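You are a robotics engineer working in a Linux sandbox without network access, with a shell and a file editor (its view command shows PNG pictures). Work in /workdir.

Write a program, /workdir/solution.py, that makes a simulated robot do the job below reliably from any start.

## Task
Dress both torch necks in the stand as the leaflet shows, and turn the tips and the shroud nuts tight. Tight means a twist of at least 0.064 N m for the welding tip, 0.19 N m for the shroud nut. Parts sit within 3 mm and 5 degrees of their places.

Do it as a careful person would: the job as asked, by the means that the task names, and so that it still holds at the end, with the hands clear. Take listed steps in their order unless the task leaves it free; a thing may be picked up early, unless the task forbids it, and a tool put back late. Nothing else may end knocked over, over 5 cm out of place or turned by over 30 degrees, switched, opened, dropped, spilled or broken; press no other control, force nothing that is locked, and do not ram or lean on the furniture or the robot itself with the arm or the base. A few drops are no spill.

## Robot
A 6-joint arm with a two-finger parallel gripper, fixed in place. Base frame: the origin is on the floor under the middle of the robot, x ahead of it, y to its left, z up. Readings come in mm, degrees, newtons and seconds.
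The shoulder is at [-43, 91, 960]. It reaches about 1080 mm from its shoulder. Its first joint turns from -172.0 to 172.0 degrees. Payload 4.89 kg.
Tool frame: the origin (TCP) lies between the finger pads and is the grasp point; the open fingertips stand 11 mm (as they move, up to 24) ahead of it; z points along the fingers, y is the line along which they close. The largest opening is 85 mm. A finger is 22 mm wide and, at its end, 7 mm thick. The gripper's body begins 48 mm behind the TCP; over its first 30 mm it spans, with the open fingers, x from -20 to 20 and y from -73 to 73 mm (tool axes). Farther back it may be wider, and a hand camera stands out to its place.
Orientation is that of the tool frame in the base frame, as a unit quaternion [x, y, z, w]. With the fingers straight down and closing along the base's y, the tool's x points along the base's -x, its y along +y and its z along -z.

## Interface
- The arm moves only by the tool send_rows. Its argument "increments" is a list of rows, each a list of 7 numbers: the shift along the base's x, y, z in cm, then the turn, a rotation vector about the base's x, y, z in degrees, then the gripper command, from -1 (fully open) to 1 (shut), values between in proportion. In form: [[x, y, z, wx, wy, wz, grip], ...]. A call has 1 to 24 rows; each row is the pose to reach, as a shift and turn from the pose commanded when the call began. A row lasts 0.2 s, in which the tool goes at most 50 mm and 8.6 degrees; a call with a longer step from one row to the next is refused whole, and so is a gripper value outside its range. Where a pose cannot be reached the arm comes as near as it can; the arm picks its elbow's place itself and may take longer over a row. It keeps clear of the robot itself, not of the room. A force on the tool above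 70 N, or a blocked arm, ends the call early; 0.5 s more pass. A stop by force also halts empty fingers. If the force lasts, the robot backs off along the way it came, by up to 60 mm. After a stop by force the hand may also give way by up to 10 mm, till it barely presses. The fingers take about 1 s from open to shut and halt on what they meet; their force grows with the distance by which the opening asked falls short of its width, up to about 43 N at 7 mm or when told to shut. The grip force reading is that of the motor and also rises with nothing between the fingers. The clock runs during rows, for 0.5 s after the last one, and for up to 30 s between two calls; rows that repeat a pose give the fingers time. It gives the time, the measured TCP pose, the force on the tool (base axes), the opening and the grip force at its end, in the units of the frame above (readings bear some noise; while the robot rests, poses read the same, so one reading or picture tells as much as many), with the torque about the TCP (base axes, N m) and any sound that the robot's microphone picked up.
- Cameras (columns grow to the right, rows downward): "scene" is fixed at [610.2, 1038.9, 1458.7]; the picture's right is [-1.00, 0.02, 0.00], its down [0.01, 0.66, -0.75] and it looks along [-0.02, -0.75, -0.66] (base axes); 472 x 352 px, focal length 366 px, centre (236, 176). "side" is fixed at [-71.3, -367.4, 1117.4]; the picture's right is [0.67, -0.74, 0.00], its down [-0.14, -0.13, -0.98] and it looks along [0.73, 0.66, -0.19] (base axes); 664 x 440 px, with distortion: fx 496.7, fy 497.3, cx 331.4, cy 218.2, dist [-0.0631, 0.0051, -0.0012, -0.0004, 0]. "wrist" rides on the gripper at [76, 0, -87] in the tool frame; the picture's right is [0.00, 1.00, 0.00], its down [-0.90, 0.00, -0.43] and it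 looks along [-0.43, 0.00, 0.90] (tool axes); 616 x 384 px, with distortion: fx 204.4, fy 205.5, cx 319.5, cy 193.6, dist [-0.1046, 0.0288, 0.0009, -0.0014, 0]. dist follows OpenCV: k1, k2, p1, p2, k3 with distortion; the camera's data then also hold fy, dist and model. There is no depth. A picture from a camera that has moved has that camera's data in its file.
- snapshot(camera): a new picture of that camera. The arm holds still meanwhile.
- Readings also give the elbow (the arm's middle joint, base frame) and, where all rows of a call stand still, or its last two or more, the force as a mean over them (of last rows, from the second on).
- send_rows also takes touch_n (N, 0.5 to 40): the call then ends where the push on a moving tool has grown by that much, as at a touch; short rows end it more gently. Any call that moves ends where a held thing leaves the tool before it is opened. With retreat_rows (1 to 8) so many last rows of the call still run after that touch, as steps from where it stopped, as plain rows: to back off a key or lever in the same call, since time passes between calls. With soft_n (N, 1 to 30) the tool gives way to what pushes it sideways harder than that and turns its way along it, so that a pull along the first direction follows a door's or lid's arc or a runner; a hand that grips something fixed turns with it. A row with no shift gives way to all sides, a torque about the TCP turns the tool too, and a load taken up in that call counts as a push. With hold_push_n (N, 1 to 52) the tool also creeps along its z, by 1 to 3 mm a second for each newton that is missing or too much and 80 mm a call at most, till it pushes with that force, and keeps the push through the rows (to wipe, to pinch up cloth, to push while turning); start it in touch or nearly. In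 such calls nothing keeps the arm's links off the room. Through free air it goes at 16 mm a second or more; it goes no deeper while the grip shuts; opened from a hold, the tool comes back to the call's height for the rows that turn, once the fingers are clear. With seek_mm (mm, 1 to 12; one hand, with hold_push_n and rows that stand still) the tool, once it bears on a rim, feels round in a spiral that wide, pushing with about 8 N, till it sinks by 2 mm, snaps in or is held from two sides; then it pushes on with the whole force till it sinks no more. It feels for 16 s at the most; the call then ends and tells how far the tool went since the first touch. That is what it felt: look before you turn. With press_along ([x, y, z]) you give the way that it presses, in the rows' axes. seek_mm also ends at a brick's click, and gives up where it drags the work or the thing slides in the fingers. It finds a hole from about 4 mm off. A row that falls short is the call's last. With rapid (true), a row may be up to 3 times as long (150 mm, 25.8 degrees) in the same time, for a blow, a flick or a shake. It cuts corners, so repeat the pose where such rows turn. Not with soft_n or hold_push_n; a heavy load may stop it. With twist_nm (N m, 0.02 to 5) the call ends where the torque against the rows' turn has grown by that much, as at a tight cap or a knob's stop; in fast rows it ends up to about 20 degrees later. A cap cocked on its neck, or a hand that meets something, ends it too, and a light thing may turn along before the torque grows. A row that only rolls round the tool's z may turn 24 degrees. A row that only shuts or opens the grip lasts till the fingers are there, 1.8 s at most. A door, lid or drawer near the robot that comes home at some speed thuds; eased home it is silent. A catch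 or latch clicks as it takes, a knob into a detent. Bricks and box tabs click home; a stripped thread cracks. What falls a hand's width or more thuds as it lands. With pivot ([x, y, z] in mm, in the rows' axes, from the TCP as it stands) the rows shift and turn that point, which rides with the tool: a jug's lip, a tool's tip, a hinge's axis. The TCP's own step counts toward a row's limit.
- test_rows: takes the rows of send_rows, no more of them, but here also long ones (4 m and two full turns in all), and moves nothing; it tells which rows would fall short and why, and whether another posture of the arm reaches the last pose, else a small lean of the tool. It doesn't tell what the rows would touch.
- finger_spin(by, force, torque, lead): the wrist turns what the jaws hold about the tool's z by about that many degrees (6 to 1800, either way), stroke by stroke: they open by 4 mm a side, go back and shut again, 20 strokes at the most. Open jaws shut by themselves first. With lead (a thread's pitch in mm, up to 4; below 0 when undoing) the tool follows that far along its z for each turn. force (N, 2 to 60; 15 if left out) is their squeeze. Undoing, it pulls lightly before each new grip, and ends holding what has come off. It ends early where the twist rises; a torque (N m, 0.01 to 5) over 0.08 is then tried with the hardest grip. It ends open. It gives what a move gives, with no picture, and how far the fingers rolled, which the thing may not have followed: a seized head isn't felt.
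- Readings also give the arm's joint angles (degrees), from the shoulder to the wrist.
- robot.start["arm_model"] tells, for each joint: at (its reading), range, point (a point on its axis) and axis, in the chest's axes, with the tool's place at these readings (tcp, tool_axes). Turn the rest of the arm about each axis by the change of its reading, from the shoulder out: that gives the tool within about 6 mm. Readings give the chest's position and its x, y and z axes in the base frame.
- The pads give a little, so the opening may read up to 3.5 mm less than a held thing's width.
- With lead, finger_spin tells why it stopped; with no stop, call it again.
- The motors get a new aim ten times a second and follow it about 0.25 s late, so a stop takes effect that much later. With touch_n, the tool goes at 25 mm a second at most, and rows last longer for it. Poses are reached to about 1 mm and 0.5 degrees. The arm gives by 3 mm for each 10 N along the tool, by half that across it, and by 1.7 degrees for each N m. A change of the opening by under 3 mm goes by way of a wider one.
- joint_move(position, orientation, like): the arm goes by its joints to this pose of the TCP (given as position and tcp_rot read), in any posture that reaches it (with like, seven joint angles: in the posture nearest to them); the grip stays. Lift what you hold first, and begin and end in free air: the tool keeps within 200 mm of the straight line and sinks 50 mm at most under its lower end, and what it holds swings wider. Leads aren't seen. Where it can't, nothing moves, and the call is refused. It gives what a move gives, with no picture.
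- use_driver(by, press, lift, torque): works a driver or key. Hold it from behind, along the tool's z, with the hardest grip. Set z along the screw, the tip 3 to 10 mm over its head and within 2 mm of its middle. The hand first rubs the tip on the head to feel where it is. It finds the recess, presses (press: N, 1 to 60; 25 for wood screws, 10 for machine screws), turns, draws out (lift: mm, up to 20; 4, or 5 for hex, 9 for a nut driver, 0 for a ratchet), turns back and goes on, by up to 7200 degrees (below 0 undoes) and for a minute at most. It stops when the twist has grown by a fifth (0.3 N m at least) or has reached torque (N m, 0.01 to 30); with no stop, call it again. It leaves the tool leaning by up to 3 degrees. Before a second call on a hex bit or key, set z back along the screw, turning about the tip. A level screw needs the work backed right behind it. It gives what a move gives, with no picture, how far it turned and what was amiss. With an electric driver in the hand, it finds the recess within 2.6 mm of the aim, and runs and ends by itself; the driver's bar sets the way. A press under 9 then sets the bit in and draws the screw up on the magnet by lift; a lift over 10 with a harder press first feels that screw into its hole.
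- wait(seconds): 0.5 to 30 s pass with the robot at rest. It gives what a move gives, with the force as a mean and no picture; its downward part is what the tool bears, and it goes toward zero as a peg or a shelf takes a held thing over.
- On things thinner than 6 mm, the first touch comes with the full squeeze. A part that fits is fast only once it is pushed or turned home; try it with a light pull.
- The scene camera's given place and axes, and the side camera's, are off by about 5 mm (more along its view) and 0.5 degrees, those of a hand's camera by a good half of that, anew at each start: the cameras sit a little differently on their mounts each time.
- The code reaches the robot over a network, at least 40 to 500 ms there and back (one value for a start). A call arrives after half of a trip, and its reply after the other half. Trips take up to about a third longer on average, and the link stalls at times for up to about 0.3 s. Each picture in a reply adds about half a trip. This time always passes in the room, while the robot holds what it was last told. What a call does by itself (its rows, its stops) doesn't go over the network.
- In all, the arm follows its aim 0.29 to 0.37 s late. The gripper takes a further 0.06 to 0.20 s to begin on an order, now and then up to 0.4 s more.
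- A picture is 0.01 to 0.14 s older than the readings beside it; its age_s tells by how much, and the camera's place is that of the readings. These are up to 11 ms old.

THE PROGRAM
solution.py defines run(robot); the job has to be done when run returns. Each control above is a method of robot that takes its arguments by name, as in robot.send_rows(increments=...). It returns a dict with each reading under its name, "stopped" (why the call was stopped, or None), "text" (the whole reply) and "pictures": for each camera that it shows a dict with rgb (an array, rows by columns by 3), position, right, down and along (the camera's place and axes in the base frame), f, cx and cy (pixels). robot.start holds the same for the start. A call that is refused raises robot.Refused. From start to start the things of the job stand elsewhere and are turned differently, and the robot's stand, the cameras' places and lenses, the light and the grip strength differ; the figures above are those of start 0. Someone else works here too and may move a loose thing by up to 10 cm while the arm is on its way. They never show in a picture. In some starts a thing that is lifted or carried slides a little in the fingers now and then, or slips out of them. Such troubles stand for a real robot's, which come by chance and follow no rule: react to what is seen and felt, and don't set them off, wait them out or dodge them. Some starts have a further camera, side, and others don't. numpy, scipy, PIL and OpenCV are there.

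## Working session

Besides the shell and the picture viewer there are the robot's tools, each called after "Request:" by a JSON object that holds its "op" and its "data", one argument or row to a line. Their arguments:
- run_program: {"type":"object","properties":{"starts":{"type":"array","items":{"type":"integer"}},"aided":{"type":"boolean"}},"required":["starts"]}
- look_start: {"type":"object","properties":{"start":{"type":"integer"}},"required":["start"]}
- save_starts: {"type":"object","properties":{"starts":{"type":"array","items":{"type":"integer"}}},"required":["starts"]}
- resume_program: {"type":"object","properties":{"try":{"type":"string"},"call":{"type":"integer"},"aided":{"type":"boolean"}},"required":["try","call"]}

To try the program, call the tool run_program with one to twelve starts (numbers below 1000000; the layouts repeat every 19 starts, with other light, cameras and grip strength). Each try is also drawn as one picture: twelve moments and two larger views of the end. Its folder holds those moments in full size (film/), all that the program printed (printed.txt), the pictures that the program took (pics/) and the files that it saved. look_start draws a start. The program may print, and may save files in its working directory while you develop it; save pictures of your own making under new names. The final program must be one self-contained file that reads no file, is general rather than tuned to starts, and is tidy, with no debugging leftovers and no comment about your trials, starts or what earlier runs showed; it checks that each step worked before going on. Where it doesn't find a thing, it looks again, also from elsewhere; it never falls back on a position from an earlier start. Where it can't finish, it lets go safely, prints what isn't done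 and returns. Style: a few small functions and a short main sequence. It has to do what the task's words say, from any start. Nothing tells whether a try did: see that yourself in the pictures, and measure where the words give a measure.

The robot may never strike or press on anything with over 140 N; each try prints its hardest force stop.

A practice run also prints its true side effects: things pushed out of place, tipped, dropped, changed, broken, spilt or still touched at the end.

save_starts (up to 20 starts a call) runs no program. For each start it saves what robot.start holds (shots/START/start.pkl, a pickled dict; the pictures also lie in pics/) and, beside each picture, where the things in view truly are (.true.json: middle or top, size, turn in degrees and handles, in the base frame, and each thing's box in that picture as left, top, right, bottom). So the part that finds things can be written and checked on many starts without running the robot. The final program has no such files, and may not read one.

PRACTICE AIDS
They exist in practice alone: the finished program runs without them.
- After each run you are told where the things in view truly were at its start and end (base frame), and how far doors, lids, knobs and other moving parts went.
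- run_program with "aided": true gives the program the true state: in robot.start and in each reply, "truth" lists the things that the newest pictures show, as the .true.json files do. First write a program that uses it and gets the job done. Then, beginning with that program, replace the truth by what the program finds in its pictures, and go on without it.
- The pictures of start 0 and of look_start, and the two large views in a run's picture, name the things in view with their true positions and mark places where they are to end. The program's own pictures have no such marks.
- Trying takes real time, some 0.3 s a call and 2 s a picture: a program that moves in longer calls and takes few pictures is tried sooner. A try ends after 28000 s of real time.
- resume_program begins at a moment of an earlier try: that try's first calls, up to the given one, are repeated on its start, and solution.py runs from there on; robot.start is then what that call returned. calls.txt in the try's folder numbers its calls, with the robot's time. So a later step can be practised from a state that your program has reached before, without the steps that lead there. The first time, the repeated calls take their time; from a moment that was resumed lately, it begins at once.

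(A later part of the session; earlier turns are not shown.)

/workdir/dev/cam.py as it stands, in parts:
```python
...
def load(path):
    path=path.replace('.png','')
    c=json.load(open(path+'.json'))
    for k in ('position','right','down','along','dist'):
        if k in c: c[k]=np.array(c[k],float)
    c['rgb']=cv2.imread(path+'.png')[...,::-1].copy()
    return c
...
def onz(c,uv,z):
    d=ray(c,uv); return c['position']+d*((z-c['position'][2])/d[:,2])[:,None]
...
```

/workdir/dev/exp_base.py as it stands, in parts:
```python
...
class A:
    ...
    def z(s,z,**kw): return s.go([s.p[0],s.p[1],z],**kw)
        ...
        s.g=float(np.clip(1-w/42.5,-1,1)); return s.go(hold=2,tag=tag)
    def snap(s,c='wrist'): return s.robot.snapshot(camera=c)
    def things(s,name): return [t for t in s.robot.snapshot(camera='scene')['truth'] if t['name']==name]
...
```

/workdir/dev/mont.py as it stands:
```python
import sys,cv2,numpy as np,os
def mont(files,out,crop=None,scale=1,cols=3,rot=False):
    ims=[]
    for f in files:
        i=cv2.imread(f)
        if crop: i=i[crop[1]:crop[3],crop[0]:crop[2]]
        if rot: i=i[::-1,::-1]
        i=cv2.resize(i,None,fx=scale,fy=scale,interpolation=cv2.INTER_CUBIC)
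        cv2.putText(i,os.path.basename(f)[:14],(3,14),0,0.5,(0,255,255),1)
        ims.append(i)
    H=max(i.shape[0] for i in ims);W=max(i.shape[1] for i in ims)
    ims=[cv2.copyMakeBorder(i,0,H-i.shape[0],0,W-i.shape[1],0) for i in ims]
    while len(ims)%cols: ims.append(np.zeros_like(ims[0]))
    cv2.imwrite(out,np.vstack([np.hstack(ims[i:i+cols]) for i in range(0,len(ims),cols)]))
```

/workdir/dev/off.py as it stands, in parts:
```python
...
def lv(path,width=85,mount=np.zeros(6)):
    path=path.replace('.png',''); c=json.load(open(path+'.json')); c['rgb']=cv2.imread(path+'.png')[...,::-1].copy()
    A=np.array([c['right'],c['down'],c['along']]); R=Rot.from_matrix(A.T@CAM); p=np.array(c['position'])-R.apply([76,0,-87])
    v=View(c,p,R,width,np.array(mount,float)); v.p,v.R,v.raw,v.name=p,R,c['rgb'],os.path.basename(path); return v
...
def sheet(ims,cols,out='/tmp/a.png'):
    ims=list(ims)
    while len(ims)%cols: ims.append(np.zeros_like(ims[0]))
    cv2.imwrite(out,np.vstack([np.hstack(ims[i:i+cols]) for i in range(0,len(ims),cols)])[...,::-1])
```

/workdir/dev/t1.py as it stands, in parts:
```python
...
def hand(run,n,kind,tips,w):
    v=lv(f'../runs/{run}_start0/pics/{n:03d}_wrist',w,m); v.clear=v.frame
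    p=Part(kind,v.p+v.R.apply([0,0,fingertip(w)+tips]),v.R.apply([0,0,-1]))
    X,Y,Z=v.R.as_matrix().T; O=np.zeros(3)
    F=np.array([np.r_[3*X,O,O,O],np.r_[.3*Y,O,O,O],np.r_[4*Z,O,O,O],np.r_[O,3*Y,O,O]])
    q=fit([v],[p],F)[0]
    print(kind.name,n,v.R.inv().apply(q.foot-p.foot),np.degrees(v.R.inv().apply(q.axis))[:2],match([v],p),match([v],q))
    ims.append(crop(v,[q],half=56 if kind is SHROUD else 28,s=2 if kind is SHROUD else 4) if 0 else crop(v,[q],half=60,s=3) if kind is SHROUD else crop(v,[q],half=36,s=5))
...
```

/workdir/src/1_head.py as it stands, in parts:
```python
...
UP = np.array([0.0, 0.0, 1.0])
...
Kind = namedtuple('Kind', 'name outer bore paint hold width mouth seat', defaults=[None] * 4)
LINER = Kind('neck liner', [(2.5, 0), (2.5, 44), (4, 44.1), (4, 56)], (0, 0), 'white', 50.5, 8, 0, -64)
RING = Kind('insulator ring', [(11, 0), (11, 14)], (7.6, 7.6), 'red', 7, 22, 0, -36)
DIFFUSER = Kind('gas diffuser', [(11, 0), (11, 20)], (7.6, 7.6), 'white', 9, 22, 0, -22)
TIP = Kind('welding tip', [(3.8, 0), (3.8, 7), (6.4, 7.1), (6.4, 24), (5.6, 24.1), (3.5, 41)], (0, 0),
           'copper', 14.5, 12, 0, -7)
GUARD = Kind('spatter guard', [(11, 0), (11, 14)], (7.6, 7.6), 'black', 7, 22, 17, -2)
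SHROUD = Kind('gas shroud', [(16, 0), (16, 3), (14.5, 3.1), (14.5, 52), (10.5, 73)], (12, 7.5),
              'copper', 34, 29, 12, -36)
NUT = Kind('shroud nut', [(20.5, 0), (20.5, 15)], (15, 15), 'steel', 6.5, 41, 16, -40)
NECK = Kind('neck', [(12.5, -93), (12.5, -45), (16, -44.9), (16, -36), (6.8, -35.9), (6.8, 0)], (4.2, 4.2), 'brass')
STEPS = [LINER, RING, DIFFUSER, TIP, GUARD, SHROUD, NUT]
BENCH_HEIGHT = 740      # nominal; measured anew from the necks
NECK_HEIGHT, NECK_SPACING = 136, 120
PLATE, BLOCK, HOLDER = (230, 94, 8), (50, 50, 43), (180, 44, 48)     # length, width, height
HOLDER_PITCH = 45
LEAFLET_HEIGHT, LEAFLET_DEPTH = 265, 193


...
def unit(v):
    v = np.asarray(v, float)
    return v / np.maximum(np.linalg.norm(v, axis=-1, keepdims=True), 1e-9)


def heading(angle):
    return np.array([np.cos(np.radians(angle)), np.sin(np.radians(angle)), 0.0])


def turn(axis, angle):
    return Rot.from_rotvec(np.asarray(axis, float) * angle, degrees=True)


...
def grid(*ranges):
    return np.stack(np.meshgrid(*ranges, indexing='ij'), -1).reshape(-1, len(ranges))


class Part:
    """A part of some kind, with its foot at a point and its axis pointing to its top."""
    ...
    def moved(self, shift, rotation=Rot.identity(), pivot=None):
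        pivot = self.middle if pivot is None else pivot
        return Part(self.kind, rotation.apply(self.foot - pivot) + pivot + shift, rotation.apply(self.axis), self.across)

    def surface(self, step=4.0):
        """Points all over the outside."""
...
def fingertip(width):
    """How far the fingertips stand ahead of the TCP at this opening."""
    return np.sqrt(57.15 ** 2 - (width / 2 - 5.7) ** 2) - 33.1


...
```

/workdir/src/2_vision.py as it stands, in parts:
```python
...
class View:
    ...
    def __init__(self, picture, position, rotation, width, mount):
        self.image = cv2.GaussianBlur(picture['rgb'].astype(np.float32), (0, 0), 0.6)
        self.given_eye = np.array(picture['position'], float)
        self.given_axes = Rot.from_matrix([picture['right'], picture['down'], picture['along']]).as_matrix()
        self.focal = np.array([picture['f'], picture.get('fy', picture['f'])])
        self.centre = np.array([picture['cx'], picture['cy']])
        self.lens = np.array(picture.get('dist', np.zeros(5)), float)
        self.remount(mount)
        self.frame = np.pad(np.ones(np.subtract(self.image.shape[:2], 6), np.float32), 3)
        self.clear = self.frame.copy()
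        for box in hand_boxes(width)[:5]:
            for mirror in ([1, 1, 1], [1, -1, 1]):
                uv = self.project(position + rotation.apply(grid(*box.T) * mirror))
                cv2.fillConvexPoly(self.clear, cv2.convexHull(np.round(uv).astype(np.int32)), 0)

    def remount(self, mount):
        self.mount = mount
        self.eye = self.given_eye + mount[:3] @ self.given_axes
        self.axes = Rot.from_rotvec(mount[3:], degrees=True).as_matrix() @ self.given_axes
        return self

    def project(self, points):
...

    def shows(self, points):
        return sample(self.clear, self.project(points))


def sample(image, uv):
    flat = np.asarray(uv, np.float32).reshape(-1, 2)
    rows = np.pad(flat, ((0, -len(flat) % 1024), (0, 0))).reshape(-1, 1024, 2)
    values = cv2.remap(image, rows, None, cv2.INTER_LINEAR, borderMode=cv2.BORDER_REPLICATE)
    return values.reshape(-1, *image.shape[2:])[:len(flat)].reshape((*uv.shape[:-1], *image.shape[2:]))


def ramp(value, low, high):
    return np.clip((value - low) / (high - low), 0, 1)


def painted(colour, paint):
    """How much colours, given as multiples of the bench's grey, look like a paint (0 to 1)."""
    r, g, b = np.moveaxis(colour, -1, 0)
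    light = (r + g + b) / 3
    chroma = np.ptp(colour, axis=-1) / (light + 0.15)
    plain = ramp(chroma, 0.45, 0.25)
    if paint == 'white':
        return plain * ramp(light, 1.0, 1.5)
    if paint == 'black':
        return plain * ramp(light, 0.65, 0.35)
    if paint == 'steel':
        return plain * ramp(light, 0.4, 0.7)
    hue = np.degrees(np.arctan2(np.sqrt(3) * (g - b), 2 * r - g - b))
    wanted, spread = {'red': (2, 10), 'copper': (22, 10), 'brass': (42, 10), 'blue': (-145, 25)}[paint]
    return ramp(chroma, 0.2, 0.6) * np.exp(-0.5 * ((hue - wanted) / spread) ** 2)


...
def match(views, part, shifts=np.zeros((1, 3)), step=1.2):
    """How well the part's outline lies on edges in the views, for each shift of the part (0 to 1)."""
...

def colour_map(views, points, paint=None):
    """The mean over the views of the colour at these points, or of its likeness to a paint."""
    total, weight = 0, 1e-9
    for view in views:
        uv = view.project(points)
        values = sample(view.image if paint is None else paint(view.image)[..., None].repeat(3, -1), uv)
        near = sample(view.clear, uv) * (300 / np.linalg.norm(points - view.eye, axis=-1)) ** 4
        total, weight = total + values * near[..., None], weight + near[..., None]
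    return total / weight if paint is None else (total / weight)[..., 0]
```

View /tmp/a.png

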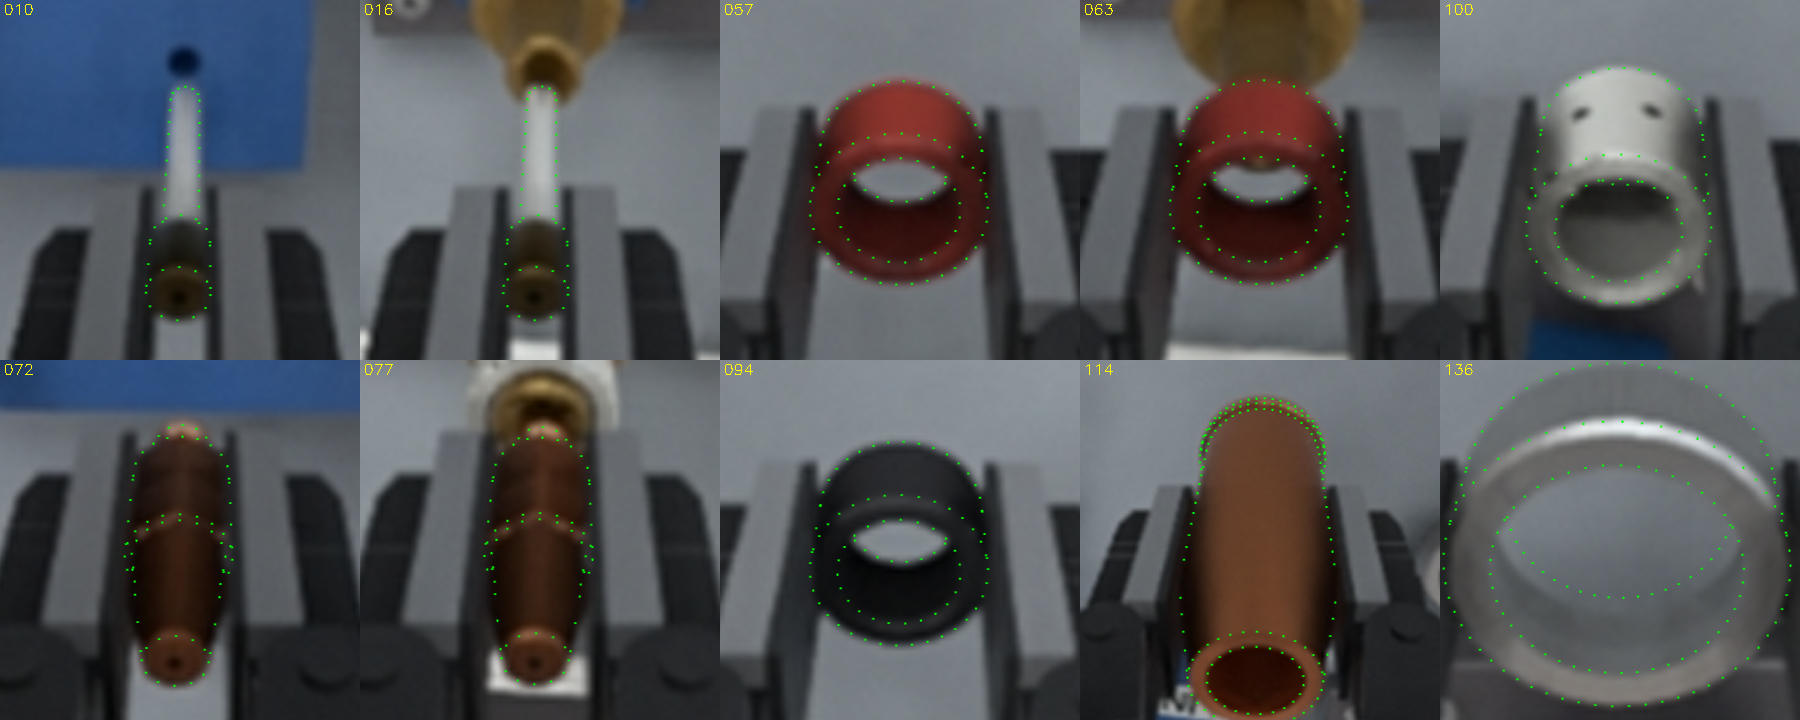

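```bash
cd /workdir/dev; cat > t2.py <<'E'
from off import *
ims=[]
for f,c in (('009_start0/pics/136',(322,230)),('009_start0/pics/131',(322,212)),('009_start0/pics/140',(322,230))):
    i=cv2.imread(f'../runs/{f}_wrist.png')[c[1]-42:c[1]+42,c[0]-42:c[0]+42].astype(float)
    ims.append(cv2.resize(np.clip((i-70)*2.6,0,255).astype(np.uint8),None,fx=6,fy=6,interpolation=cv2.INTER_CUBIC)[...,::-1])
sheet(ims,3)
E
python3 t2.py
```

```text
(no output)
```

View /tmp/a.png

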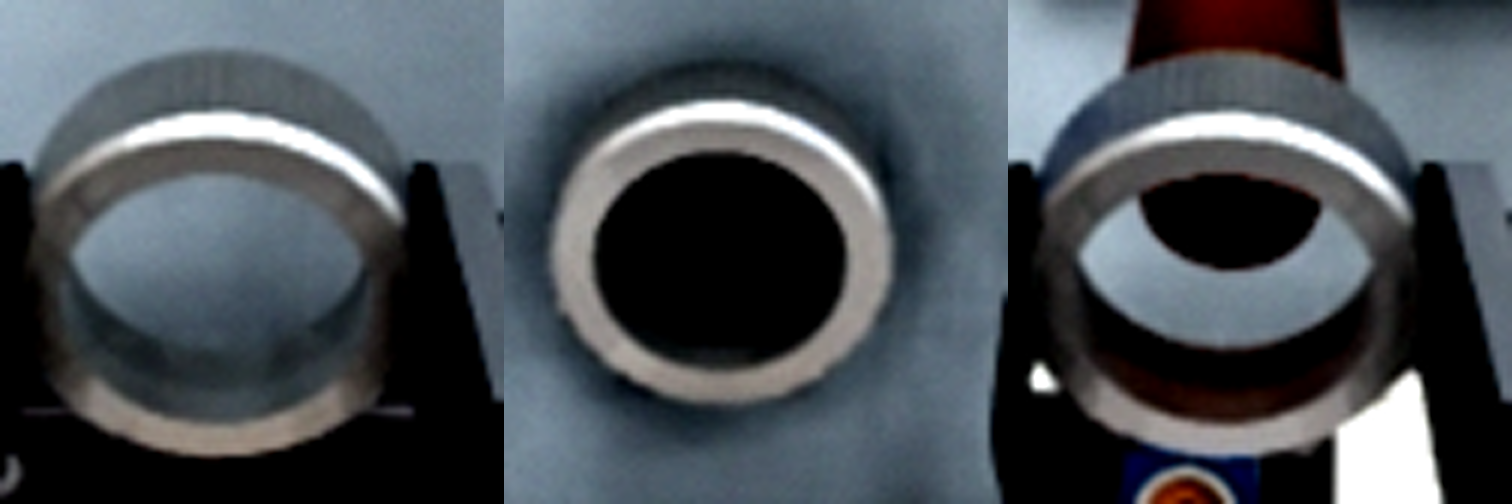

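```bash
cd /workdir/dev; sed -i "s/(15, 15), 'steel'/(16.5, 15), 'steel'/" ../src/1_head.py; cat > t3.py <<'E'
from off import *
import re
K={k.name:k for k in STEPS}; TP={'neck liner':46,'welding tip':10,'insulator ring':3,'gas diffuser':5,'spatter guard':3,'gas shroud':30,'shroud nut':2}
for s in (40,44,45,46):
    d=f'../runs/013_start{s}/'
    calls={int(l.split()[0]):(float(l.split()[1]),l.split()[3]) for l in open(d+'calls.txt')}
    ev=[(float(l.split()[-1]),l[3:l.index('(')-1]) for l in open(d+'ev.txt') if l.startswith('##')]+[(1e9,'')]
    print('==',s)
    for (t0,name),(t1,_) in zip(ev,ev[1:]):
        L=[n for n,(t,c) in calls.items() if t0<t<=t1 and c=='snapshot' and os.path.exists(d+f'pics/{n:03d}_wrist.png')]
        k=K[name]; out=[]
        for n in L[2:]:
            v=lv(d+f'pics/{n:03d}_wrist',k.width); v.clear=v.frame
            p=Part(k,v.p+v.R.apply([0,0,fingertip(k.width)+TP[name]]),v.R.apply([0,0,-1]))
            X,Y,Z=v.R.as_matrix().T; O=np.zeros(3)
            F=np.array([np.r_[3*X,O,O,O],np.r_[3*Y,O,O,O],np.r_[4*Z,O,O,O],np.r_[O,3*Y,O,O]])
            q=fit([v],[p],F,9)[0]; m=match([v],q)[0]
            e=v.R.inv().apply(q.middle-p.middle)
            if m>0.25: out.append('perp %5.1f ray %5.1f rot %5.1f m %.2f'%(e[0]*.82+e[2]*.57,-e[0]*.57+e[2]*.82,np.degrees(v.R.inv().apply(q.axis))[0],m))
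        print('%-15s'%name,' | '.join(out))
E
python3 t3.py
```

```text
== 40
welding tip     
welding tip     
insulator ring  
insulator ring  
gas diffuser    
gas diffuser    
spatter guard   
gas shroud      
gas shroud      
shroud nut      
shroud nut      
== 44
neck liner      
welding tip     
welding tip     
insulator ring  
insulator ring  
gas diffuser    
gas diffuser    
spatter guard   
spatter guard   
gas shroud      
gas shroud      
shroud nut      
== 45
welding tip     
welding tip     
insulator ring  
insulator ring  
gas diffuser    perp   0.2 ray  -1.2 rot  -0.1 m 0.31
spatter guard   
gas shroud      
shroud nut      
shroud nut      
== 46
neck liner      
neck liner      
welding tip     
welding tip     
insulator ring  
insulator ring  
gas diffuser    
spatter guard   
spatter guard   
gas shroud      
shroud nut      
shroud nut      
```

```bash
cd /workdir/dev; ls ../runs/013_start44/pics | grep png | tr '\n' ' ' | cut -c1-900; echo; python3 - <<'E'
from mont import *
import glob
f=sorted(glob.glob('../runs/013_start44/pics/*wrist.png'))[1:]+sorted(glob.glob('../runs/013_start40/pics/*wrist.png'))[1:]
print(len(f))
mont(f[:84],'/tmp/a.png',crop=(255,140,385,300),scale=1,cols=14)
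E
```

```text
000_scene.png 000_side.png 000_wrist.png 002_scene.png 006_wrist.png 008_wrist.png 015_wrist.png 020_wrist.png 027_wrist.png 031_wrist.png 038_wrist.png 043_wrist.png 050_wrist.png 053_wrist.png 059_wrist.png 064_wrist.png 072_wrist.png 074_wrist.png 081_wrist.png 084_wrist.png 087_scene.png 093_wrist.png 095_wrist.png 101_wrist.png 106_wrist.png 114_wrist.png 116_wrist.png 122_wrist.png 124_wrist.png 126_scene.png 131_wrist.png 134_wrist.png 140_wrist.png 144_wrist.png 151_wrist.png 153_wrist.png 157_wrist.png 163_wrist.png 165_wrist.png 169_wrist.png 172_scene.png 177_wrist.png 180_wrist.png 185_wrist.png 190_wrist.png 197_wrist.png 199_wrist.png 203_wrist.png 205_scene.png 210_wrist.png 212_wrist.png 

86
```

View /tmp/a.png

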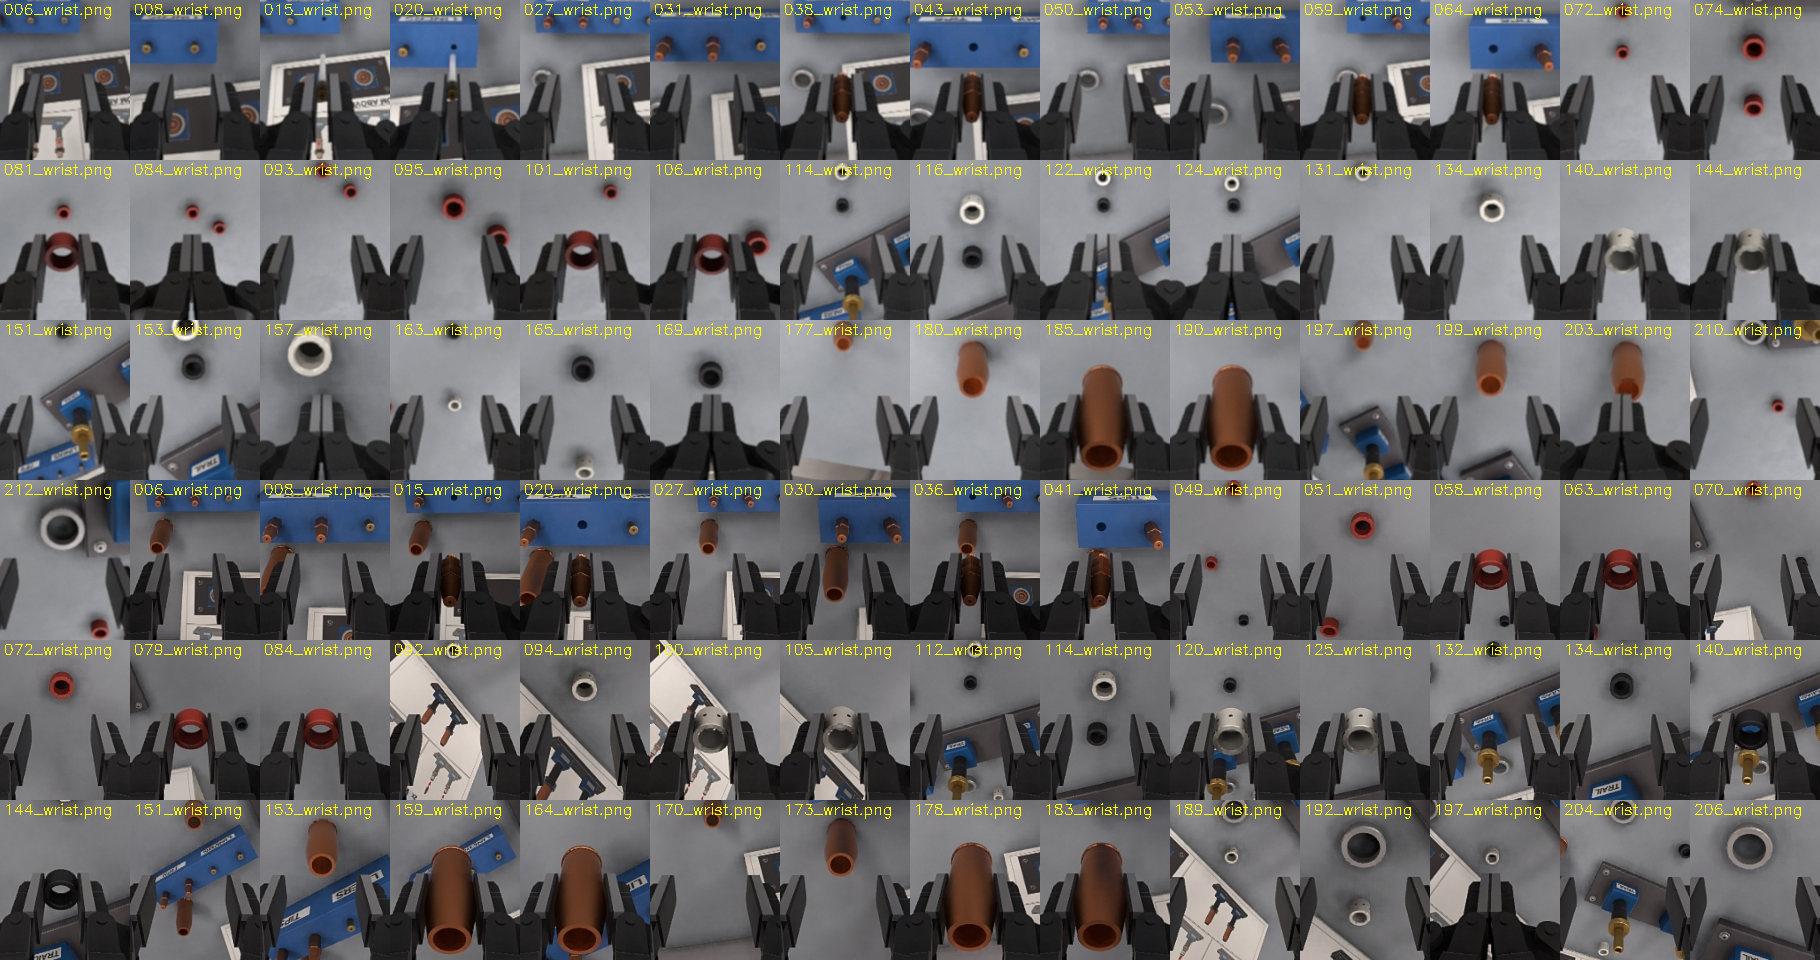

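```bash
cd /workdir/dev; cat > t3.py <<'E'
from off import *
TP={'neck liner':46,'welding tip':10,'insulator ring':3,'gas diffuser':5,'spatter guard':3,'gas shroud':30,'shroud nut':2}
K={k.name:k for k in STEPS}
for s in (40,44,45,46,42):
    d=f'../runs/013_start{s}/'
    F_=sorted(glob.glob(d+'pics/*wrist.png'))[1:]
    ev=open(d+'ev.txt').read().split('## ')[1:]
    print('==',s); i=0
    for e in ev:
        name=e[:e.index('(')-1]; k=K[name]
        n=2+e.count(' ok ')+e.count('SLID')+e.count('EMPTY')+e.count('STOP'); L=F_[i+2:i+2+e.count(' ok ')+e.count('SLID')]; i+=n; out=[]
        for f in L:
            v=lv(f,k.width); v.clear=v.frame
            p=Part(k,v.p+v.R.apply([0,0,fingertip(k.width)+TP[name]]),v.R.apply([0,0,-1]))
            X,Y,Z=v.R.as_matrix().T; O=np.zeros(3)
            F=np.array([np.r_[3*X,O,O,O],np.r_[3*Y,O,O,O],np.r_[4*Z,O,O,O],np.r_[O,3*Y,O,O]])
            q=fit([v],[p],F,9)[0]; m=match([v],q)[0]
            e=v.R.inv().apply(q.middle-p.middle)
            out.append([e[0]*.82+e[2]*.57,-e[0]*.57+e[2]*.82,np.degrees(v.R.inv().apply(q.axis))[0],m])
        if len(out)==2: print('%-15s'%name,np.array(out[0]),np.subtract(out[1],out[0])[:3])
E
python3 t3.py
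```

```text
== 40
welding tip     [-0.79 -2.28  1.05  0.33] [ 0.01 -0.42  0.15]
welding tip     [-0.62 -3.    2.92  0.36] [ 0.    4.38 -4.12]
insulator ring  [0.32 2.79 2.3  0.53] [ 0.01 -0.02  0.04]
insulator ring  [0.64 2.18 1.89 0.53] [-0.01 -0.06  0.01]
gas diffuser    [1.02 2.03 0.56 0.46] [-0.08  0.54 -0.09]
gas diffuser    [ 0.1   2.85 -0.47  0.49] [ 0.08  0.36 -0.36]
spatter guard   [0.3 2.  1.7 0.5] [-0.04  0.19  0.54]
gas shroud      [-0.39  1.18  0.02  0.55] [ 0.18  0.25 -0.65]
gas shroud      [ 1.86 -0.8  -0.47  0.55] [ 0.1   0.19 -0.43]
shroud nut      [-0.89  0.85  1.62  0.45] [0.01 0.04 0.26]
== 44
neck liner      [-1.14  0.56  0.28  0.4 ] [ 0.03  0.93 -0.34]
welding tip     [ 0.4  -2.74  4.57  0.39] [ 0.17  0.06 -3.5 ]
welding tip     [-0.61  0.85  3.3   0.37] [ 0.04  0.82 -0.53]
insulator ring  [-0.47  6.62  2.52  0.56] [-2.66 -4.39 -0.9 ]
gas diffuser    [-0.91  4.64  0.37  0.36] [ 0.92 -0.49  0.42]
gas shroud      [ 0.85  3.33 -0.74  0.54] [-0.    0.02  0.08]
== 45
welding tip     [-1.   -2.58  1.3   0.35] [ 0.22  0.64 -0.98]
welding tip     [-0.45 -2.39  2.76  0.34] [ 1.25  2.78 -0.09]
insulator ring  [ 0.7  -3.44 -0.94  0.37] [-0.06 -0.1   0.38]
insulator ring  [ 1.   -3.1  -0.01  0.35] [-0.23 -0.63 -0.72]
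gas diffuser    [ 0.21 -2.64 -0.41  0.33] [-0.08 -0.22 -0.21]
spatter guard   [ 0.49 -3.09  0.44  0.38] [ 0.11 -0.02  1.03]
gas shroud      [ 0.93 -1.69  1.52  0.38] [-1.14  6.62 -2.78]
shroud nut      [-1.06 -1.82  0.39  0.33] [ 1.89  2.18 -2.14]
== 46
neck liner      [-0.47  6.21  1.45  0.46] [ 0.02 -0.29  0.12]
neck liner      [-0.02  4.71  0.76  0.44] [ 0.29  2.38 -0.33]
welding tip     [1.16 1.74 0.59 0.34] [ 0.15 -1.6   0.36]
welding tip     [-0.36  2.27  2.59  0.37] [ 0.18  0.75 -1.4 ]
insulator ring  [1.84 8.41 1.74 0.48] [-0.   -0.66  0.2 ]
insulator ring  [1.04 7.4  3.02 0.45] [-0.05 -0.12 -0.05]
gas diffuser    [ 0.36  2.4  -1.57  0.36] [0.26 1.69 0.35]
spatter guard   [2.57 7.06 2.22 0.51] [ 0.03 -0.07  0.53]
spatter guard   [1.34 8.03 2.81 0.53] [-0.01 -0.32 -0.  ]
gas shroud      [ 0.84  4.04 -0.66  0.58] [-0.2   0.45  0.2 ]
shroud nut      [0.47 6.07 2.12 0.48] [-0.07 -0.05  0.35]
shroud nut      [1.25 4.23 2.8  0.54] [ 0.12  0.15 -0.6 ]
== 42
neck liner      [2.02 5.74 1.24 0.57] [-0.01 -0.74 -0.19]
neck liner      [3.08 5.89 0.2  0.45] [ 1.91 -5.89 -3.29]
welding tip     [3.39 0.59 2.67 0.41] [-0.03  4.6  -3.03]
welding tip     [ 2.   -0.73  3.08  0.4 ] [-0.05  4.02 -2.71]
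insulator ring  [2.5  6.08 2.22 0.51] [-0.03  0.16  0.23]
insulator ring  [2.59 6.4  2.32 0.57] [-0.1  -0.58 -0.4 ]
spatter guard   [2.22 6.35 2.28 0.59] [-0.02 -0.01  0.01]
gas shroud      [ 1.17 -1.93  0.96  0.46] [-0.33  3.15 -2.26]
gas shroud      [ 2.59  3.03 -0.42  0.61] [ 0.05 -0.14  0.04]
shroud nut      [1.71 3.01 2.52 0.49] [-0.07 -0.33  0.13]
shroud nut      [3.69 3.77 2.4  0.56] [ 0.03 -0.13 -0.05]
```

```bash
cd /workdir
cd src; python3 - <<'E'
s=open('2_vision.py').read()
i=s.index('def colour_map')
s=s[:i]+'''def paint_map(views, cells, height, paint, grey):
    """How much the cells of a level plane at this height look like a paint, in the mean of the views."""
    points = np.dstack([cells, np.full(cells.shape[:2], float(height))])
    total, weight = 0, 1e-6
    for view in views:
        uv = view.project(points)
        near = sample(view.clear, uv) / np.linalg.norm(points - view.eye, axis=-1) ** 2 * 300 ** 2
        total, weight = total + near * sample(painted(view.image / grey, paint), uv), weight + near
    return (total / weight).astype(np.float32)


def cells_round(centre, reach):
    steps = np.arange(-reach, reach + 1, CELL)
    return grid(steps, steps).reshape(len(steps), len(steps), 2) + centre[:2]


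def spots(likeness, radius):
    """Stands out where the map has a blob of about this radius."""
    return gaussian_filter(likeness, 0.5 * radius / CELL) - gaussian_filter(likeness, 1.5 * radius / CELL)


def peaks(score, cells, count):
    """The places of the map's highest peaks, best first, and their values."""
    tops = (score == maximum_filter(score, 7)) & (score > 0)
    order = np.argsort(-score[tops])[:count]
    return cells[tops][order], score[tops][order]


def best_patch(likeness, cells, pattern, angles):
    """The place and heading at which a pattern, a function of (along, across), fits the map best."""
    offsets, results = cells_round(np.zeros(2), 240), []
    for angle in angles:
        kernel = pattern(offsets @ heading(angle)[:2], offsets @ heading(angle + 90)[:2]).astype(np.float32)
        score = cv2.filter2D(likeness, -1, kernel / np.maximum(kernel, 0).sum(), borderType=cv2.BORDER_CONSTANT)
        results.append((score.max(), cells.reshape(-1, 2)[score.argmax()], angle))
    return max(results, key=lambda result: result[0])


'''
s=s.replace("""        values = sample(view.image if""","XX")
open('2_vision.py','w').write(s)
s=open('1_head.py').read()
s=s.replace("LEAFLET_HEIGHT, LEAFLET_DEPTH = 265, 193\n","LEAFLET = (420, 193, 265)                                            # width, lean, height\nCELL = 3                # of the maps made from the pictures\n")
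open('1_head.py','w').write(s)
E
cat > 3_scene.py <<'E'
# ---------------------------------------------------------------- the bench and what is on it

def box_surface(base, along, size):
    """Points on the top and sides of a box that stands on the point `base`."""
    lattice = grid(*[np.linspace(-0.5, 0.5, int(side / 6) + 2) for side in size])
    lattice = lattice[(np.abs(lattice[:, :2]).max(1) > 0.499) | (lattice[:, 2] > 0.499)]
    return base + (lattice + UP / 2) * size @ np.array([along, np.cross(UP, along), UP])


class Bench:
    """What the robot knows of the bench: the fixtures, and the parts, loose or in place."""

    def __init__(self, views):
        colours = np.vstack([view.image[view.clear > 0][::7] for view in views])
        plain = colours[np.ptp(colours, axis=1) < 0.25 * colours.mean(1)]
        self.grey = np.median(plain, axis=0).astype(np.float32)
        self.height = BENCH_HEIGHT
        self.necks, self.loose, self.placed = [], [], []
        self.holder = self.leaflet = None

    def find_necks(self, views):
        """Two brass collars above blue blocks, the right distance apart."""
        cells = cells_round(np.array([500, 0]), 810)
        collars = spots(paint_map(views, cells, self.height + 100, 'brass', self.grey), 16)
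        blocks = gaussian_filter(paint_map(views, cells, self.height + BLOCK[2], 'blue', self.grey), 15 / CELL)
        places, scores = peaks(collars * blocks, cells, 6)
        pairs = [(min(scores[i], scores[j]), i, j) for i in range(len(places)) for j in range(i)
                 if abs(np.linalg.norm(places[i] - places[j]) - NECK_SPACING) < 12]
        if pairs and max(pairs)[0] > 0.02:
            left_first = sorted(places[list(max(pairs)[1:])], key=lambda p: -np.arctan2(p[1], p[0]))
            self.necks = [Part(NECK, [*p, self.height + NECK_HEIGHT]) for p in left_first]
        return self.necks

    @property
    def stand(self):
        """The middle of the stand's underside, and its direction from left to right."""
        left, right = (neck.foot for neck in self.necks)
        return (left + right) / 2 - UP * NECK_HEIGHT, unit(right - left)

    def find_leaflet(self, views):
        """The lower edge of the white sheet that leans behind the stand."""
        middle, along = self.stand
        cells = cells_round(middle, 600)
        white = paint_map(views, cells, self.height + 5, 'white', self.grey)
        white *= (cells - middle[:2]) @ np.cross(UP, along)[:2] > 0
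        edge = lambda u, v: np.sign(v) * (np.abs(v) < 16) * (np.abs(u) < LEAFLET[0] / 2)
        angles = np.degrees(np.arctan2(along[1], along[0])) + np.arange(-30, 31, 2)
        _, place, angle = best_patch(white, cells, edge, angles)
        self.leaflet = np.r_[place, self.height], heading(angle)

    def find_holder(self, views):
        """The blue bar, turned so that its direction runs from the liners to the copper tips."""
        cells = cells_round(self.stand[0], 600)
        blue = paint_map(views, cells, self.height + HOLDER[2], 'blue', self.grey) ** 2
        for neck in self.necks:
            blue *= np.linalg.norm(cells - neck.foot[:2], axis=-1) > 45
        inside = lambda u, v, margin: (np.abs(u) < HOLDER[0] / 2 + margin) & (np.abs(v) < HOLDER[1] / 2 + margin)
        score, place, angle = best_patch(blue, cells, lambda u, v: 2.0 * inside(u, v, 0) - inside(u, v, 12), range(0, 180, 2))
        if score > 0.15:
            beyond = place + np.outer(np.arange(-80, 81), heading(angle)[:2])[None]
            copper = paint_map(views, beyond, self.height + HOLDER[2] + 17, 'copper', self.grey)[0]
            self.holder = np.r_[place, self.height], heading(angle if copper[80:].sum() > copper[:80].sum() else angle + 180)

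    def in_holder(self, kind):
        """Where liners or tips stand in the holder."""
        if self.holder is None or kind not in (LINER, TIP):
            return []
        middle, along = self.holder
        top, step = middle + UP * (HOLDER[2] - kind.outer[1][1]), along * HOLDER_PITCH * (1 if kind is TIP else -1)
        return [Part(kind, top + step * k, UP, along if kind is TIP else None) for k in (0.5, 1.5)]

    def obstacles(self, without=None):
        """Points on the surface of everything that stands on the bench."""
        clouds = [part.surface() for part in self.necks + self.placed + self.loose if part is not without]
        middle, along = self.stand
        clouds.append(box_surface(middle, along, PLATE))
        clouds += [box_surface(neck.foot - UP * NECK_HEIGHT, along, BLOCK) for neck in self.necks]
        if self.holder:
            clouds.append(box_surface(*self.holder, HOLDER))
        if self.leaflet:
            edge, along = self.leaflet
            lattice = grid(np.linspace(-0.55, 0.55, 32), np.linspace(0, 1, 24))
            clouds.append(edge + lattice @ [along * LEAFLET[0], np.cross(UP, along) * LEAFLET[1] + UP * LEAFLET[2]])
        return np.vstack(clouds)


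E
cd ../dev; cat > t4.py <<'E'
from off import *
import time,pickle
S=[20,21,22,23,24,25,26,30,32,33,36,37]
def views(s): return [lv(f) for f in sorted(glob.glob(f'../runs/011_start{s}/pics/*wrist.png'))]
def truth(s): return json.load(open(f'../runs/011_start{s}/truth.json'))
if __name__=='__main__':
  ims=[]
  for s in S:
    V=views(s); t=time.time(); b=Bench(V); b.find_necks(V); b.find_leaflet(V); b.find_holder(V); T=truth(s)
    h=[t for t in T if t['name']=='tip holder'][0]; l=[t for t in T if t['name']=='leaflet'][0]
    ang=lambda a:np.degrees(np.arctan2(a[1],a[0]))
    le=np.array(l['centre'])-heading(l['yaw']+90)*96.5
    print(s,b.grey,[n.foot[:2] for n in b.necks],'H',(b.holder[0]-h['centre'])[:2],round(ang(b.holder[1])-h['yaw']),'L',(b.leaflet[0]-le)[:2],round(ang(b.leaflet[1])-l['yaw']),round(time.time()-t,1))
    if s in(20,24,36,32):
        v=min(V,key=lambda v:np.linalg.norm(v.project(b.stand[0])-[320,150])); im=cv2.resize(v.raw*(0.6+0.4*v.clear[...,None]),None,fx=1.5,fy=1.5).astype(np.uint8)
        O=b.obstacles()
        for uv in v.project(O[(O[:,2]>747)][::2]): cv2.circle(im,tuple(np.round(uv*1.5+.25).astype(int).tolist()),0,(0,255,0))
        ims.append(im)
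  sheet(ims,2)
E
python3 t4.py
```

```text
20 [128.6  127.61 127.28] [array([725., 303.]), array([725., 186.])] H [ 4.  -6.5] 0 L [5.13 4.09] -1 6.6
21 [129.34 126.92 128.89] [array([674., 405.]), array([674., 285.])] H [ 5. -2.] 0 L [4.5 9. ] 0 6.1
22 [133.16 131.74 132.72] [array([818., 255.]), array([818., 132.])] H [-2.  -5.5] 0 L [ 3.49 35.82] -1 6.1
23 [141.23 143.86 151.03] [array([719., 447.]), array([719., 330.])] H [-2.  -6.5] 1 L [-1.5  6.5] 0 6.3
24 [122.72 129.36 134.36] [array([770., 351.]), array([770., 234.])] H [-2.  -4.5] 0 L [0.26 3.77] 0 5.7
25 [138.44 135.11 131.95] [array([722., 306.]), array([719., 189.])] H [-0.5  1.5] 0 L [-2.   4.5] 1 5.8
26 [148.21 148.42 149.84] [array([767., 396.]), array([767., 282.])] H [-2. -4.] 0 L [-4.51  2.68] -1 5.9
30 [144.72 144.83 143.14] [array([ 902., -186.]), array([ 818., -270.])] H [3. 1.] -1 L [10.83  5.69] 0 6.1
32 [162.85 152.08 147.27] [array([674., 306.]), array([674., 186.])] H [ 4. -2.] -1 L [1.37 6.05] -1 6.0
33 [131.89 134.15 138.14] [array([767., 447.]), array([767., 330.])] H [-4.  -1.5] 1 L [-5.51  5.18] -1 6.3
36 [133.26 132.03 134.17] [array([ 833., -327.]), array([ 746., -414.])] H [-0.5 -4.5] 1 L [6.53 1.08] -1 6.3
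37 [129.64 125.58 124.97] [array([722., 306.]), array([722., 186.])] H [ 1. -3.] 1 L [0.49 7.68] -1 6.1
```

View /tmp/a.png

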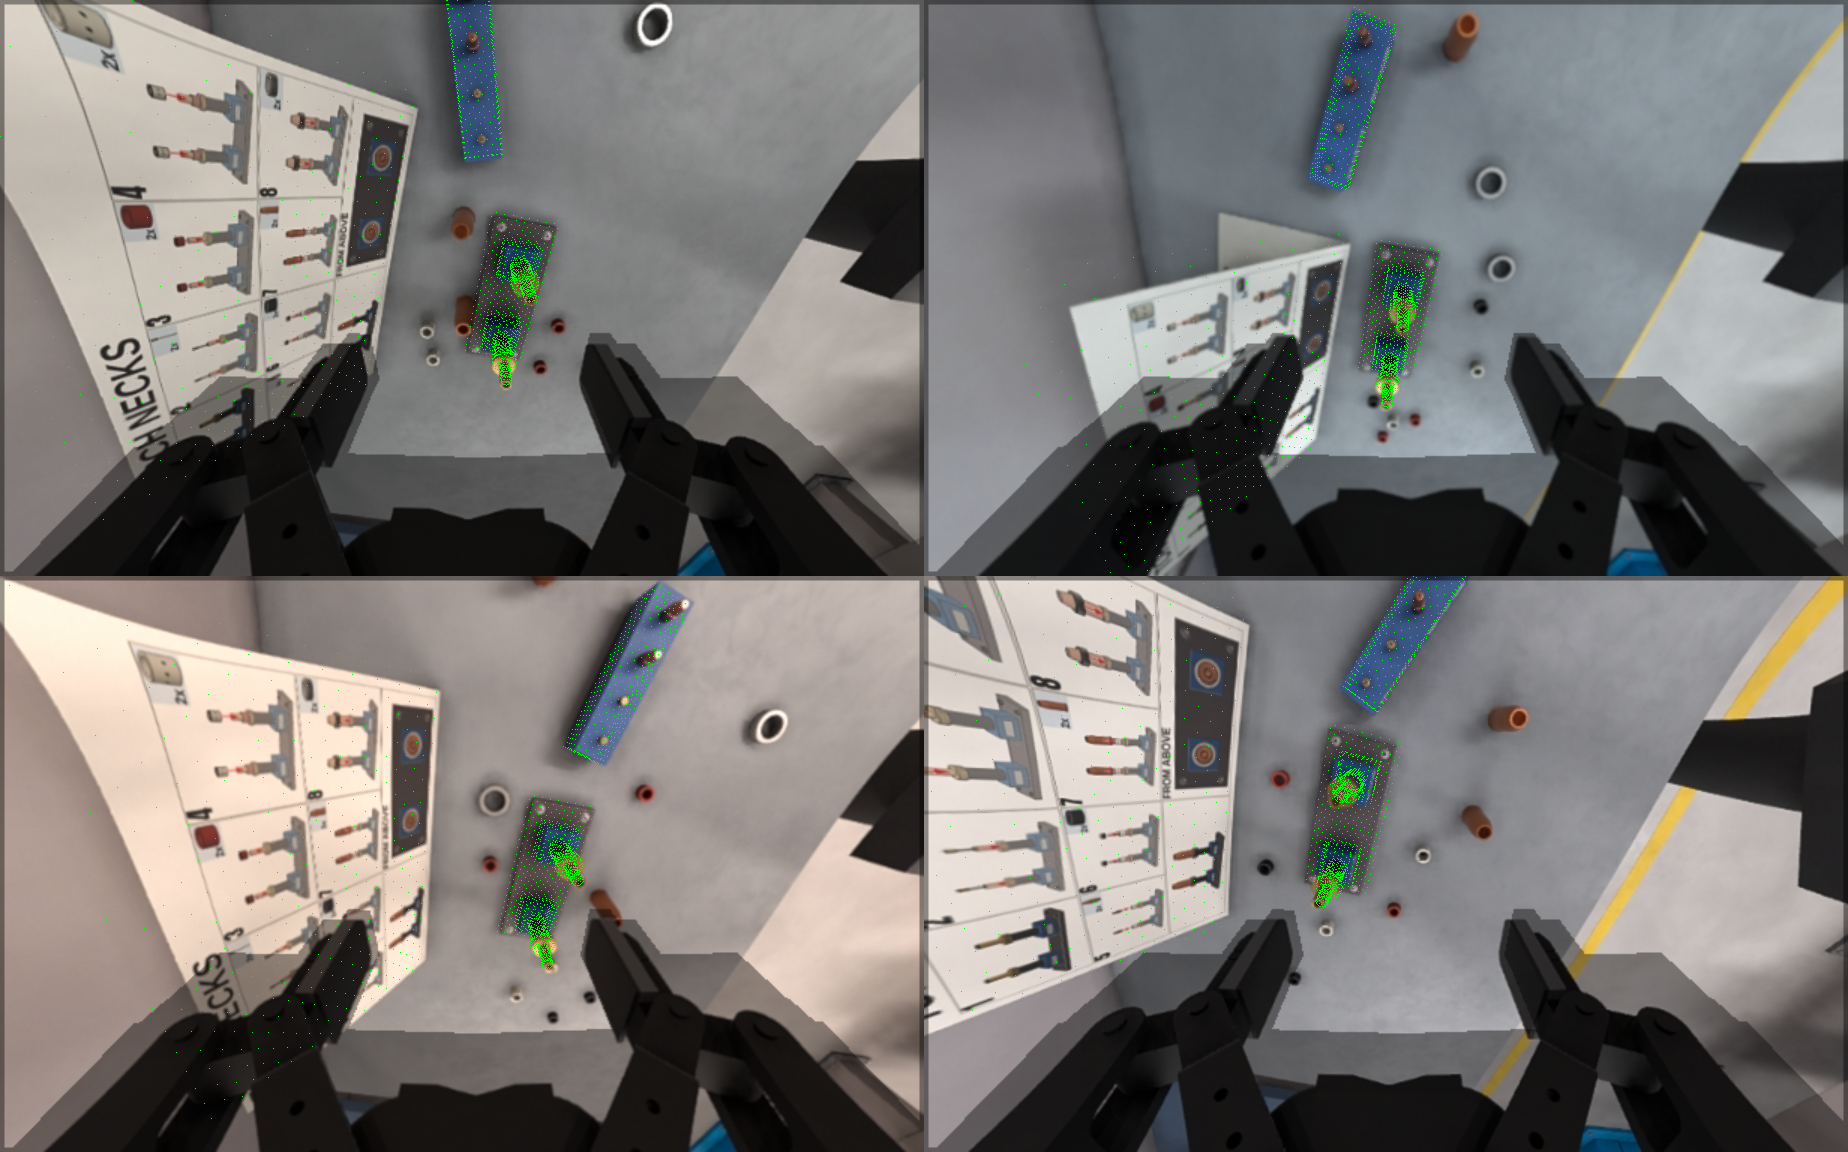

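```bash
cd /workdir/src; python3 - <<'E'
s=open('2_vision.py').read()
s=s.replace('''def painted(colour, paint):
    """How much colours, given as multiples of the bench's grey, look like a paint (0 to 1)."""
    r, g, b = np.moveaxis(colour, -1, 0)
    light = (r + g + b) / 3
    chroma = np.ptp(colour, axis=-1) / (light + 0.15)''','''def painted(image, paint):
    """How much each pixel, given as a multiple of the bench's grey, looks like a paint (0 to 1)."""
    r, g, b = np.moveaxis(image, -1, 0)
    light = (r + g + b) / 3
    chroma = np.ptp(image, axis=-1) / (light + 0.15)''')
s=s.replace('''        return plain * ramp(light, 0.4, 0.7)
''','''        around = cv2.medianBlur(np.clip(light * 100, 1, 255).astype(np.uint8), 51) / np.float32(100)
        return plain * ramp(light, 0.3, 0.5) * ramp(np.abs(light / around - 1), 0.03, 0.2)
''')
s=s.replace('''    def shows(self, points):
        return sample(self.clear, self.project(points))
''','''    def shows(self, points):
        return sample(self.clear, self.project(points))

    def likeness(self, paint, grey, uv):
        if paint not in self.paints:
            self.paints[paint] = painted(self.image / grey, paint).astype(np.float32)
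        return sample(self.paints[paint], uv)
''').replace("        self.remount(mount)\n","        self.paints = {}\n        self.remount(mount)\n")
s=s.replace("sample(painted(view.image / grey, paint), uv)","view.likeness(paint, grey, uv)")
s=s.replace('''def paint_map(''','''def best_views(views, point, count):
    """The views that show a point from nearest by."""
    showing = [view for view in views if view.shows(point + 12 * np.vstack([np.eye(3), -np.eye(3)])).mean() > 0.6]
    return sorted(showing, key=lambda view: np.linalg.norm(view.eye - point))[:count]


def best_pose(views, guesses, reach, step):
    """Of the guesses, each shifted about on the level, the one that matches the views best."""
    shifts = grid(*[np.arange(-reach, reach + 0.1, step)] * 2, [0.0])
    scores = np.array([match(views, guess, shifts, 2.0) for guess in guesses])
    i, k = np.unravel_index(scores.argmax(), scores.shape)
    return guesses[i].moved(shifts[k])


def belief(views, part, grey):
    """How sure it is that the part is there, by outline and paint (0 to 1)."""
    body = part.middle + (part.surface() - part.middle) * 0.85
    paint = np.mean([view.likeness(part.kind.paint, grey, view.project(body)).mean() for view in views])
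    return match(views, part)[0] * ramp(paint, 0.0, 0.3)


def paint_map(''')
open('2_vision.py','w').write(s)
s=open('3_scene.py').read()
s=s.replace('''    def obstacles(self''','''    def resting(self, kind, place, fallen):
        """The ways in which a part can rest on the bench or on the stand's plate at a place."""
        middle, along = self.stand
        on_plate = np.all(np.abs([along[:2], np.cross(UP, along)[:2]] @ (place - middle[:2])) < np.divide(PLATE[:2], 2))
        upright = Part(kind, np.r_[place, self.height + PLATE[2] * on_plate])
        ways = [] if kind in (LINER, TIP) else [upright]
        if fallen:
            symmetric = kind.bore[0] == kind.bore[1] > 0
            down = UP * (upright.radius - upright.length / 2)
            ways += [upright.moved(down, turn(heading(a), 90)) for a in range(0, 180 if symmetric else 360, 10)]
            if kind in (SHROUD, NUT):
                ways.append(upright.moved(0, turn(heading(0), 180)))
        return ways

    def search(self, kind, views, fallen=False):
        """Parts of a kind that the views show and that aren't known yet, surest first."""
        cells = cells_round(self.stand[0], 750)
        free = np.ones(cells.shape[:2], bool)
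        for part in self.loose + self.necks:
            free &= np.linalg.norm(cells - part.middle[:2], axis=-1) > part.radius + 5
        edge, along = self.leaflet
        free &= ((cells - edge[:2]) @ np.cross(UP, along)[:2] < 0) | (np.abs((cells - edge[:2]) @ along[:2]) > LEAFLET[0] / 2)
        model, found = Part(kind, UP), []
        for height in {model.length / 2, model.radius} if fallen else {model.length / 2}:
            score = spots(paint_map(views, cells, self.height + height, kind.paint, self.grey), model.radius)
            for place in peaks(score * free, cells, 8)[0]:
                near, ways = best_views(views, np.r_[place, self.height + height], 3), self.resting(kind, place, fallen)
                if near and ways:
                    part = best_pose(near, [best_pose(near, ways, 12, 2)], 1.5, 0.5)
                    found.append((belief(near, part, self.grey), part))
        return sorted(found, key=lambda pair: -pair[0])

    def obstacles(self''')
open('3_scene.py','w').write(s)
E
cd ../dev; cat > t5.py <<'E'
from t4 import *
for s in S:
    V=views(s); t=time.time(); b=Bench(V); b.find_necks(V); b.find_leaflet(V); b.find_holder(V); T=truth(s)
    t=time.time(); out=[]
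    for k in (RING,SHROUD,GUARD,DIFFUSER,NUT):
        F=b.search(k,V); good=[];bad=[0];err=0
        for c in [t['centre'] for t in T if t['name']==k.name]:
            m=[(sc,p) for sc,p in F if np.linalg.norm(p.middle-c)<9]
            good.append(m[0][0] if m else 0)
            if m: b.loose.append(m[0][1]); err=max(err,np.linalg.norm(m[0][1].middle-c))
        bad+=[sc for sc,p in F if min(np.linalg.norm(p.middle-t['centre']) for t in T if t['name']==k.name)>=9]
        out.append('%.2f/%.2f e%.0f'%(min(good),max(bad),err))
    print(s,'  '.join(out),round(time.time()-t,1))
v=[v for v in views(24) if v.name=='012_wrist'][0]
import cam
c=cam.load('../runs/011_start24/pics/012_wrist'); print(cam.onz(c,[(1071-924)/1.5,306/1.5],1005),cam.onz(c,[[(1220-924)/1.5,214/1.5],[(1350-924)/1.5,244/1.5]],741))
E
python3 t5.py
```

```text
20 0.47/0.19 e4  0.45/0.11 e5  0.52/0.40 e3  0.00/0.48 e0  0.00/0.20 e3 5.5
21 0.41/0.26 e6  0.45/0.12 e5  0.42/0.44 e4  0.00/0.32 e0  0.00/0.23 e0 5.4
22 0.46/0.12 e5  0.48/0.13 e4  0.42/0.43 e5  0.00/0.49 e0  0.00/0.28 e0 5.5
23 0.41/0.11 e8  0.40/0.13 e4  0.38/0.38 e4  0.00/0.35 e0  0.00/0.29 e0 5.7
24 0.53/0.20 e3  0.54/0.14 e2  0.55/0.48 e3  0.00/0.29 e0  0.00/0.35 e6 5.5
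25 0.59/0.13 e2  0.61/0.13 e2  0.61/0.43 e2  0.00/0.47 e0  0.00/0.27 e0 5.6
26 0.47/0.14 e8  0.47/0.13 e6  0.41/0.49 e8  0.00/0.41 e0  0.00/0.23 e0 5.6
30 0.60/0.34 e6  0.56/0.22 e3  0.60/0.37 e3  0.00/0.32 e0  0.00/0.28 e0 5.6
32 0.57/0.16 e2  0.58/0.14 e3  0.61/0.45 e2  0.00/0.32 e0  0.00/0.30 e4 5.3
33 0.37/0.16 e9  0.40/0.24 e4  0.00/0.52 e6  0.00/0.28 e0  0.00/0.28 e0 5.5
36 0.55/0.12 e5  0.45/0.13 e6  0.55/0.36 e5  0.00/0.38 e0  0.00/0.31 e0 5.5
37 0.52/0.14 e1  0.57/0.06 e2  0.59/0.43 e1  0.00/0.33 e0  0.00/0.28 e0 6.8
[[1005.59 -153.2  1005.  ]] [[1048.4  -165.63  741.  ]
 [ 874.68  -88.05  741.  ]]
```

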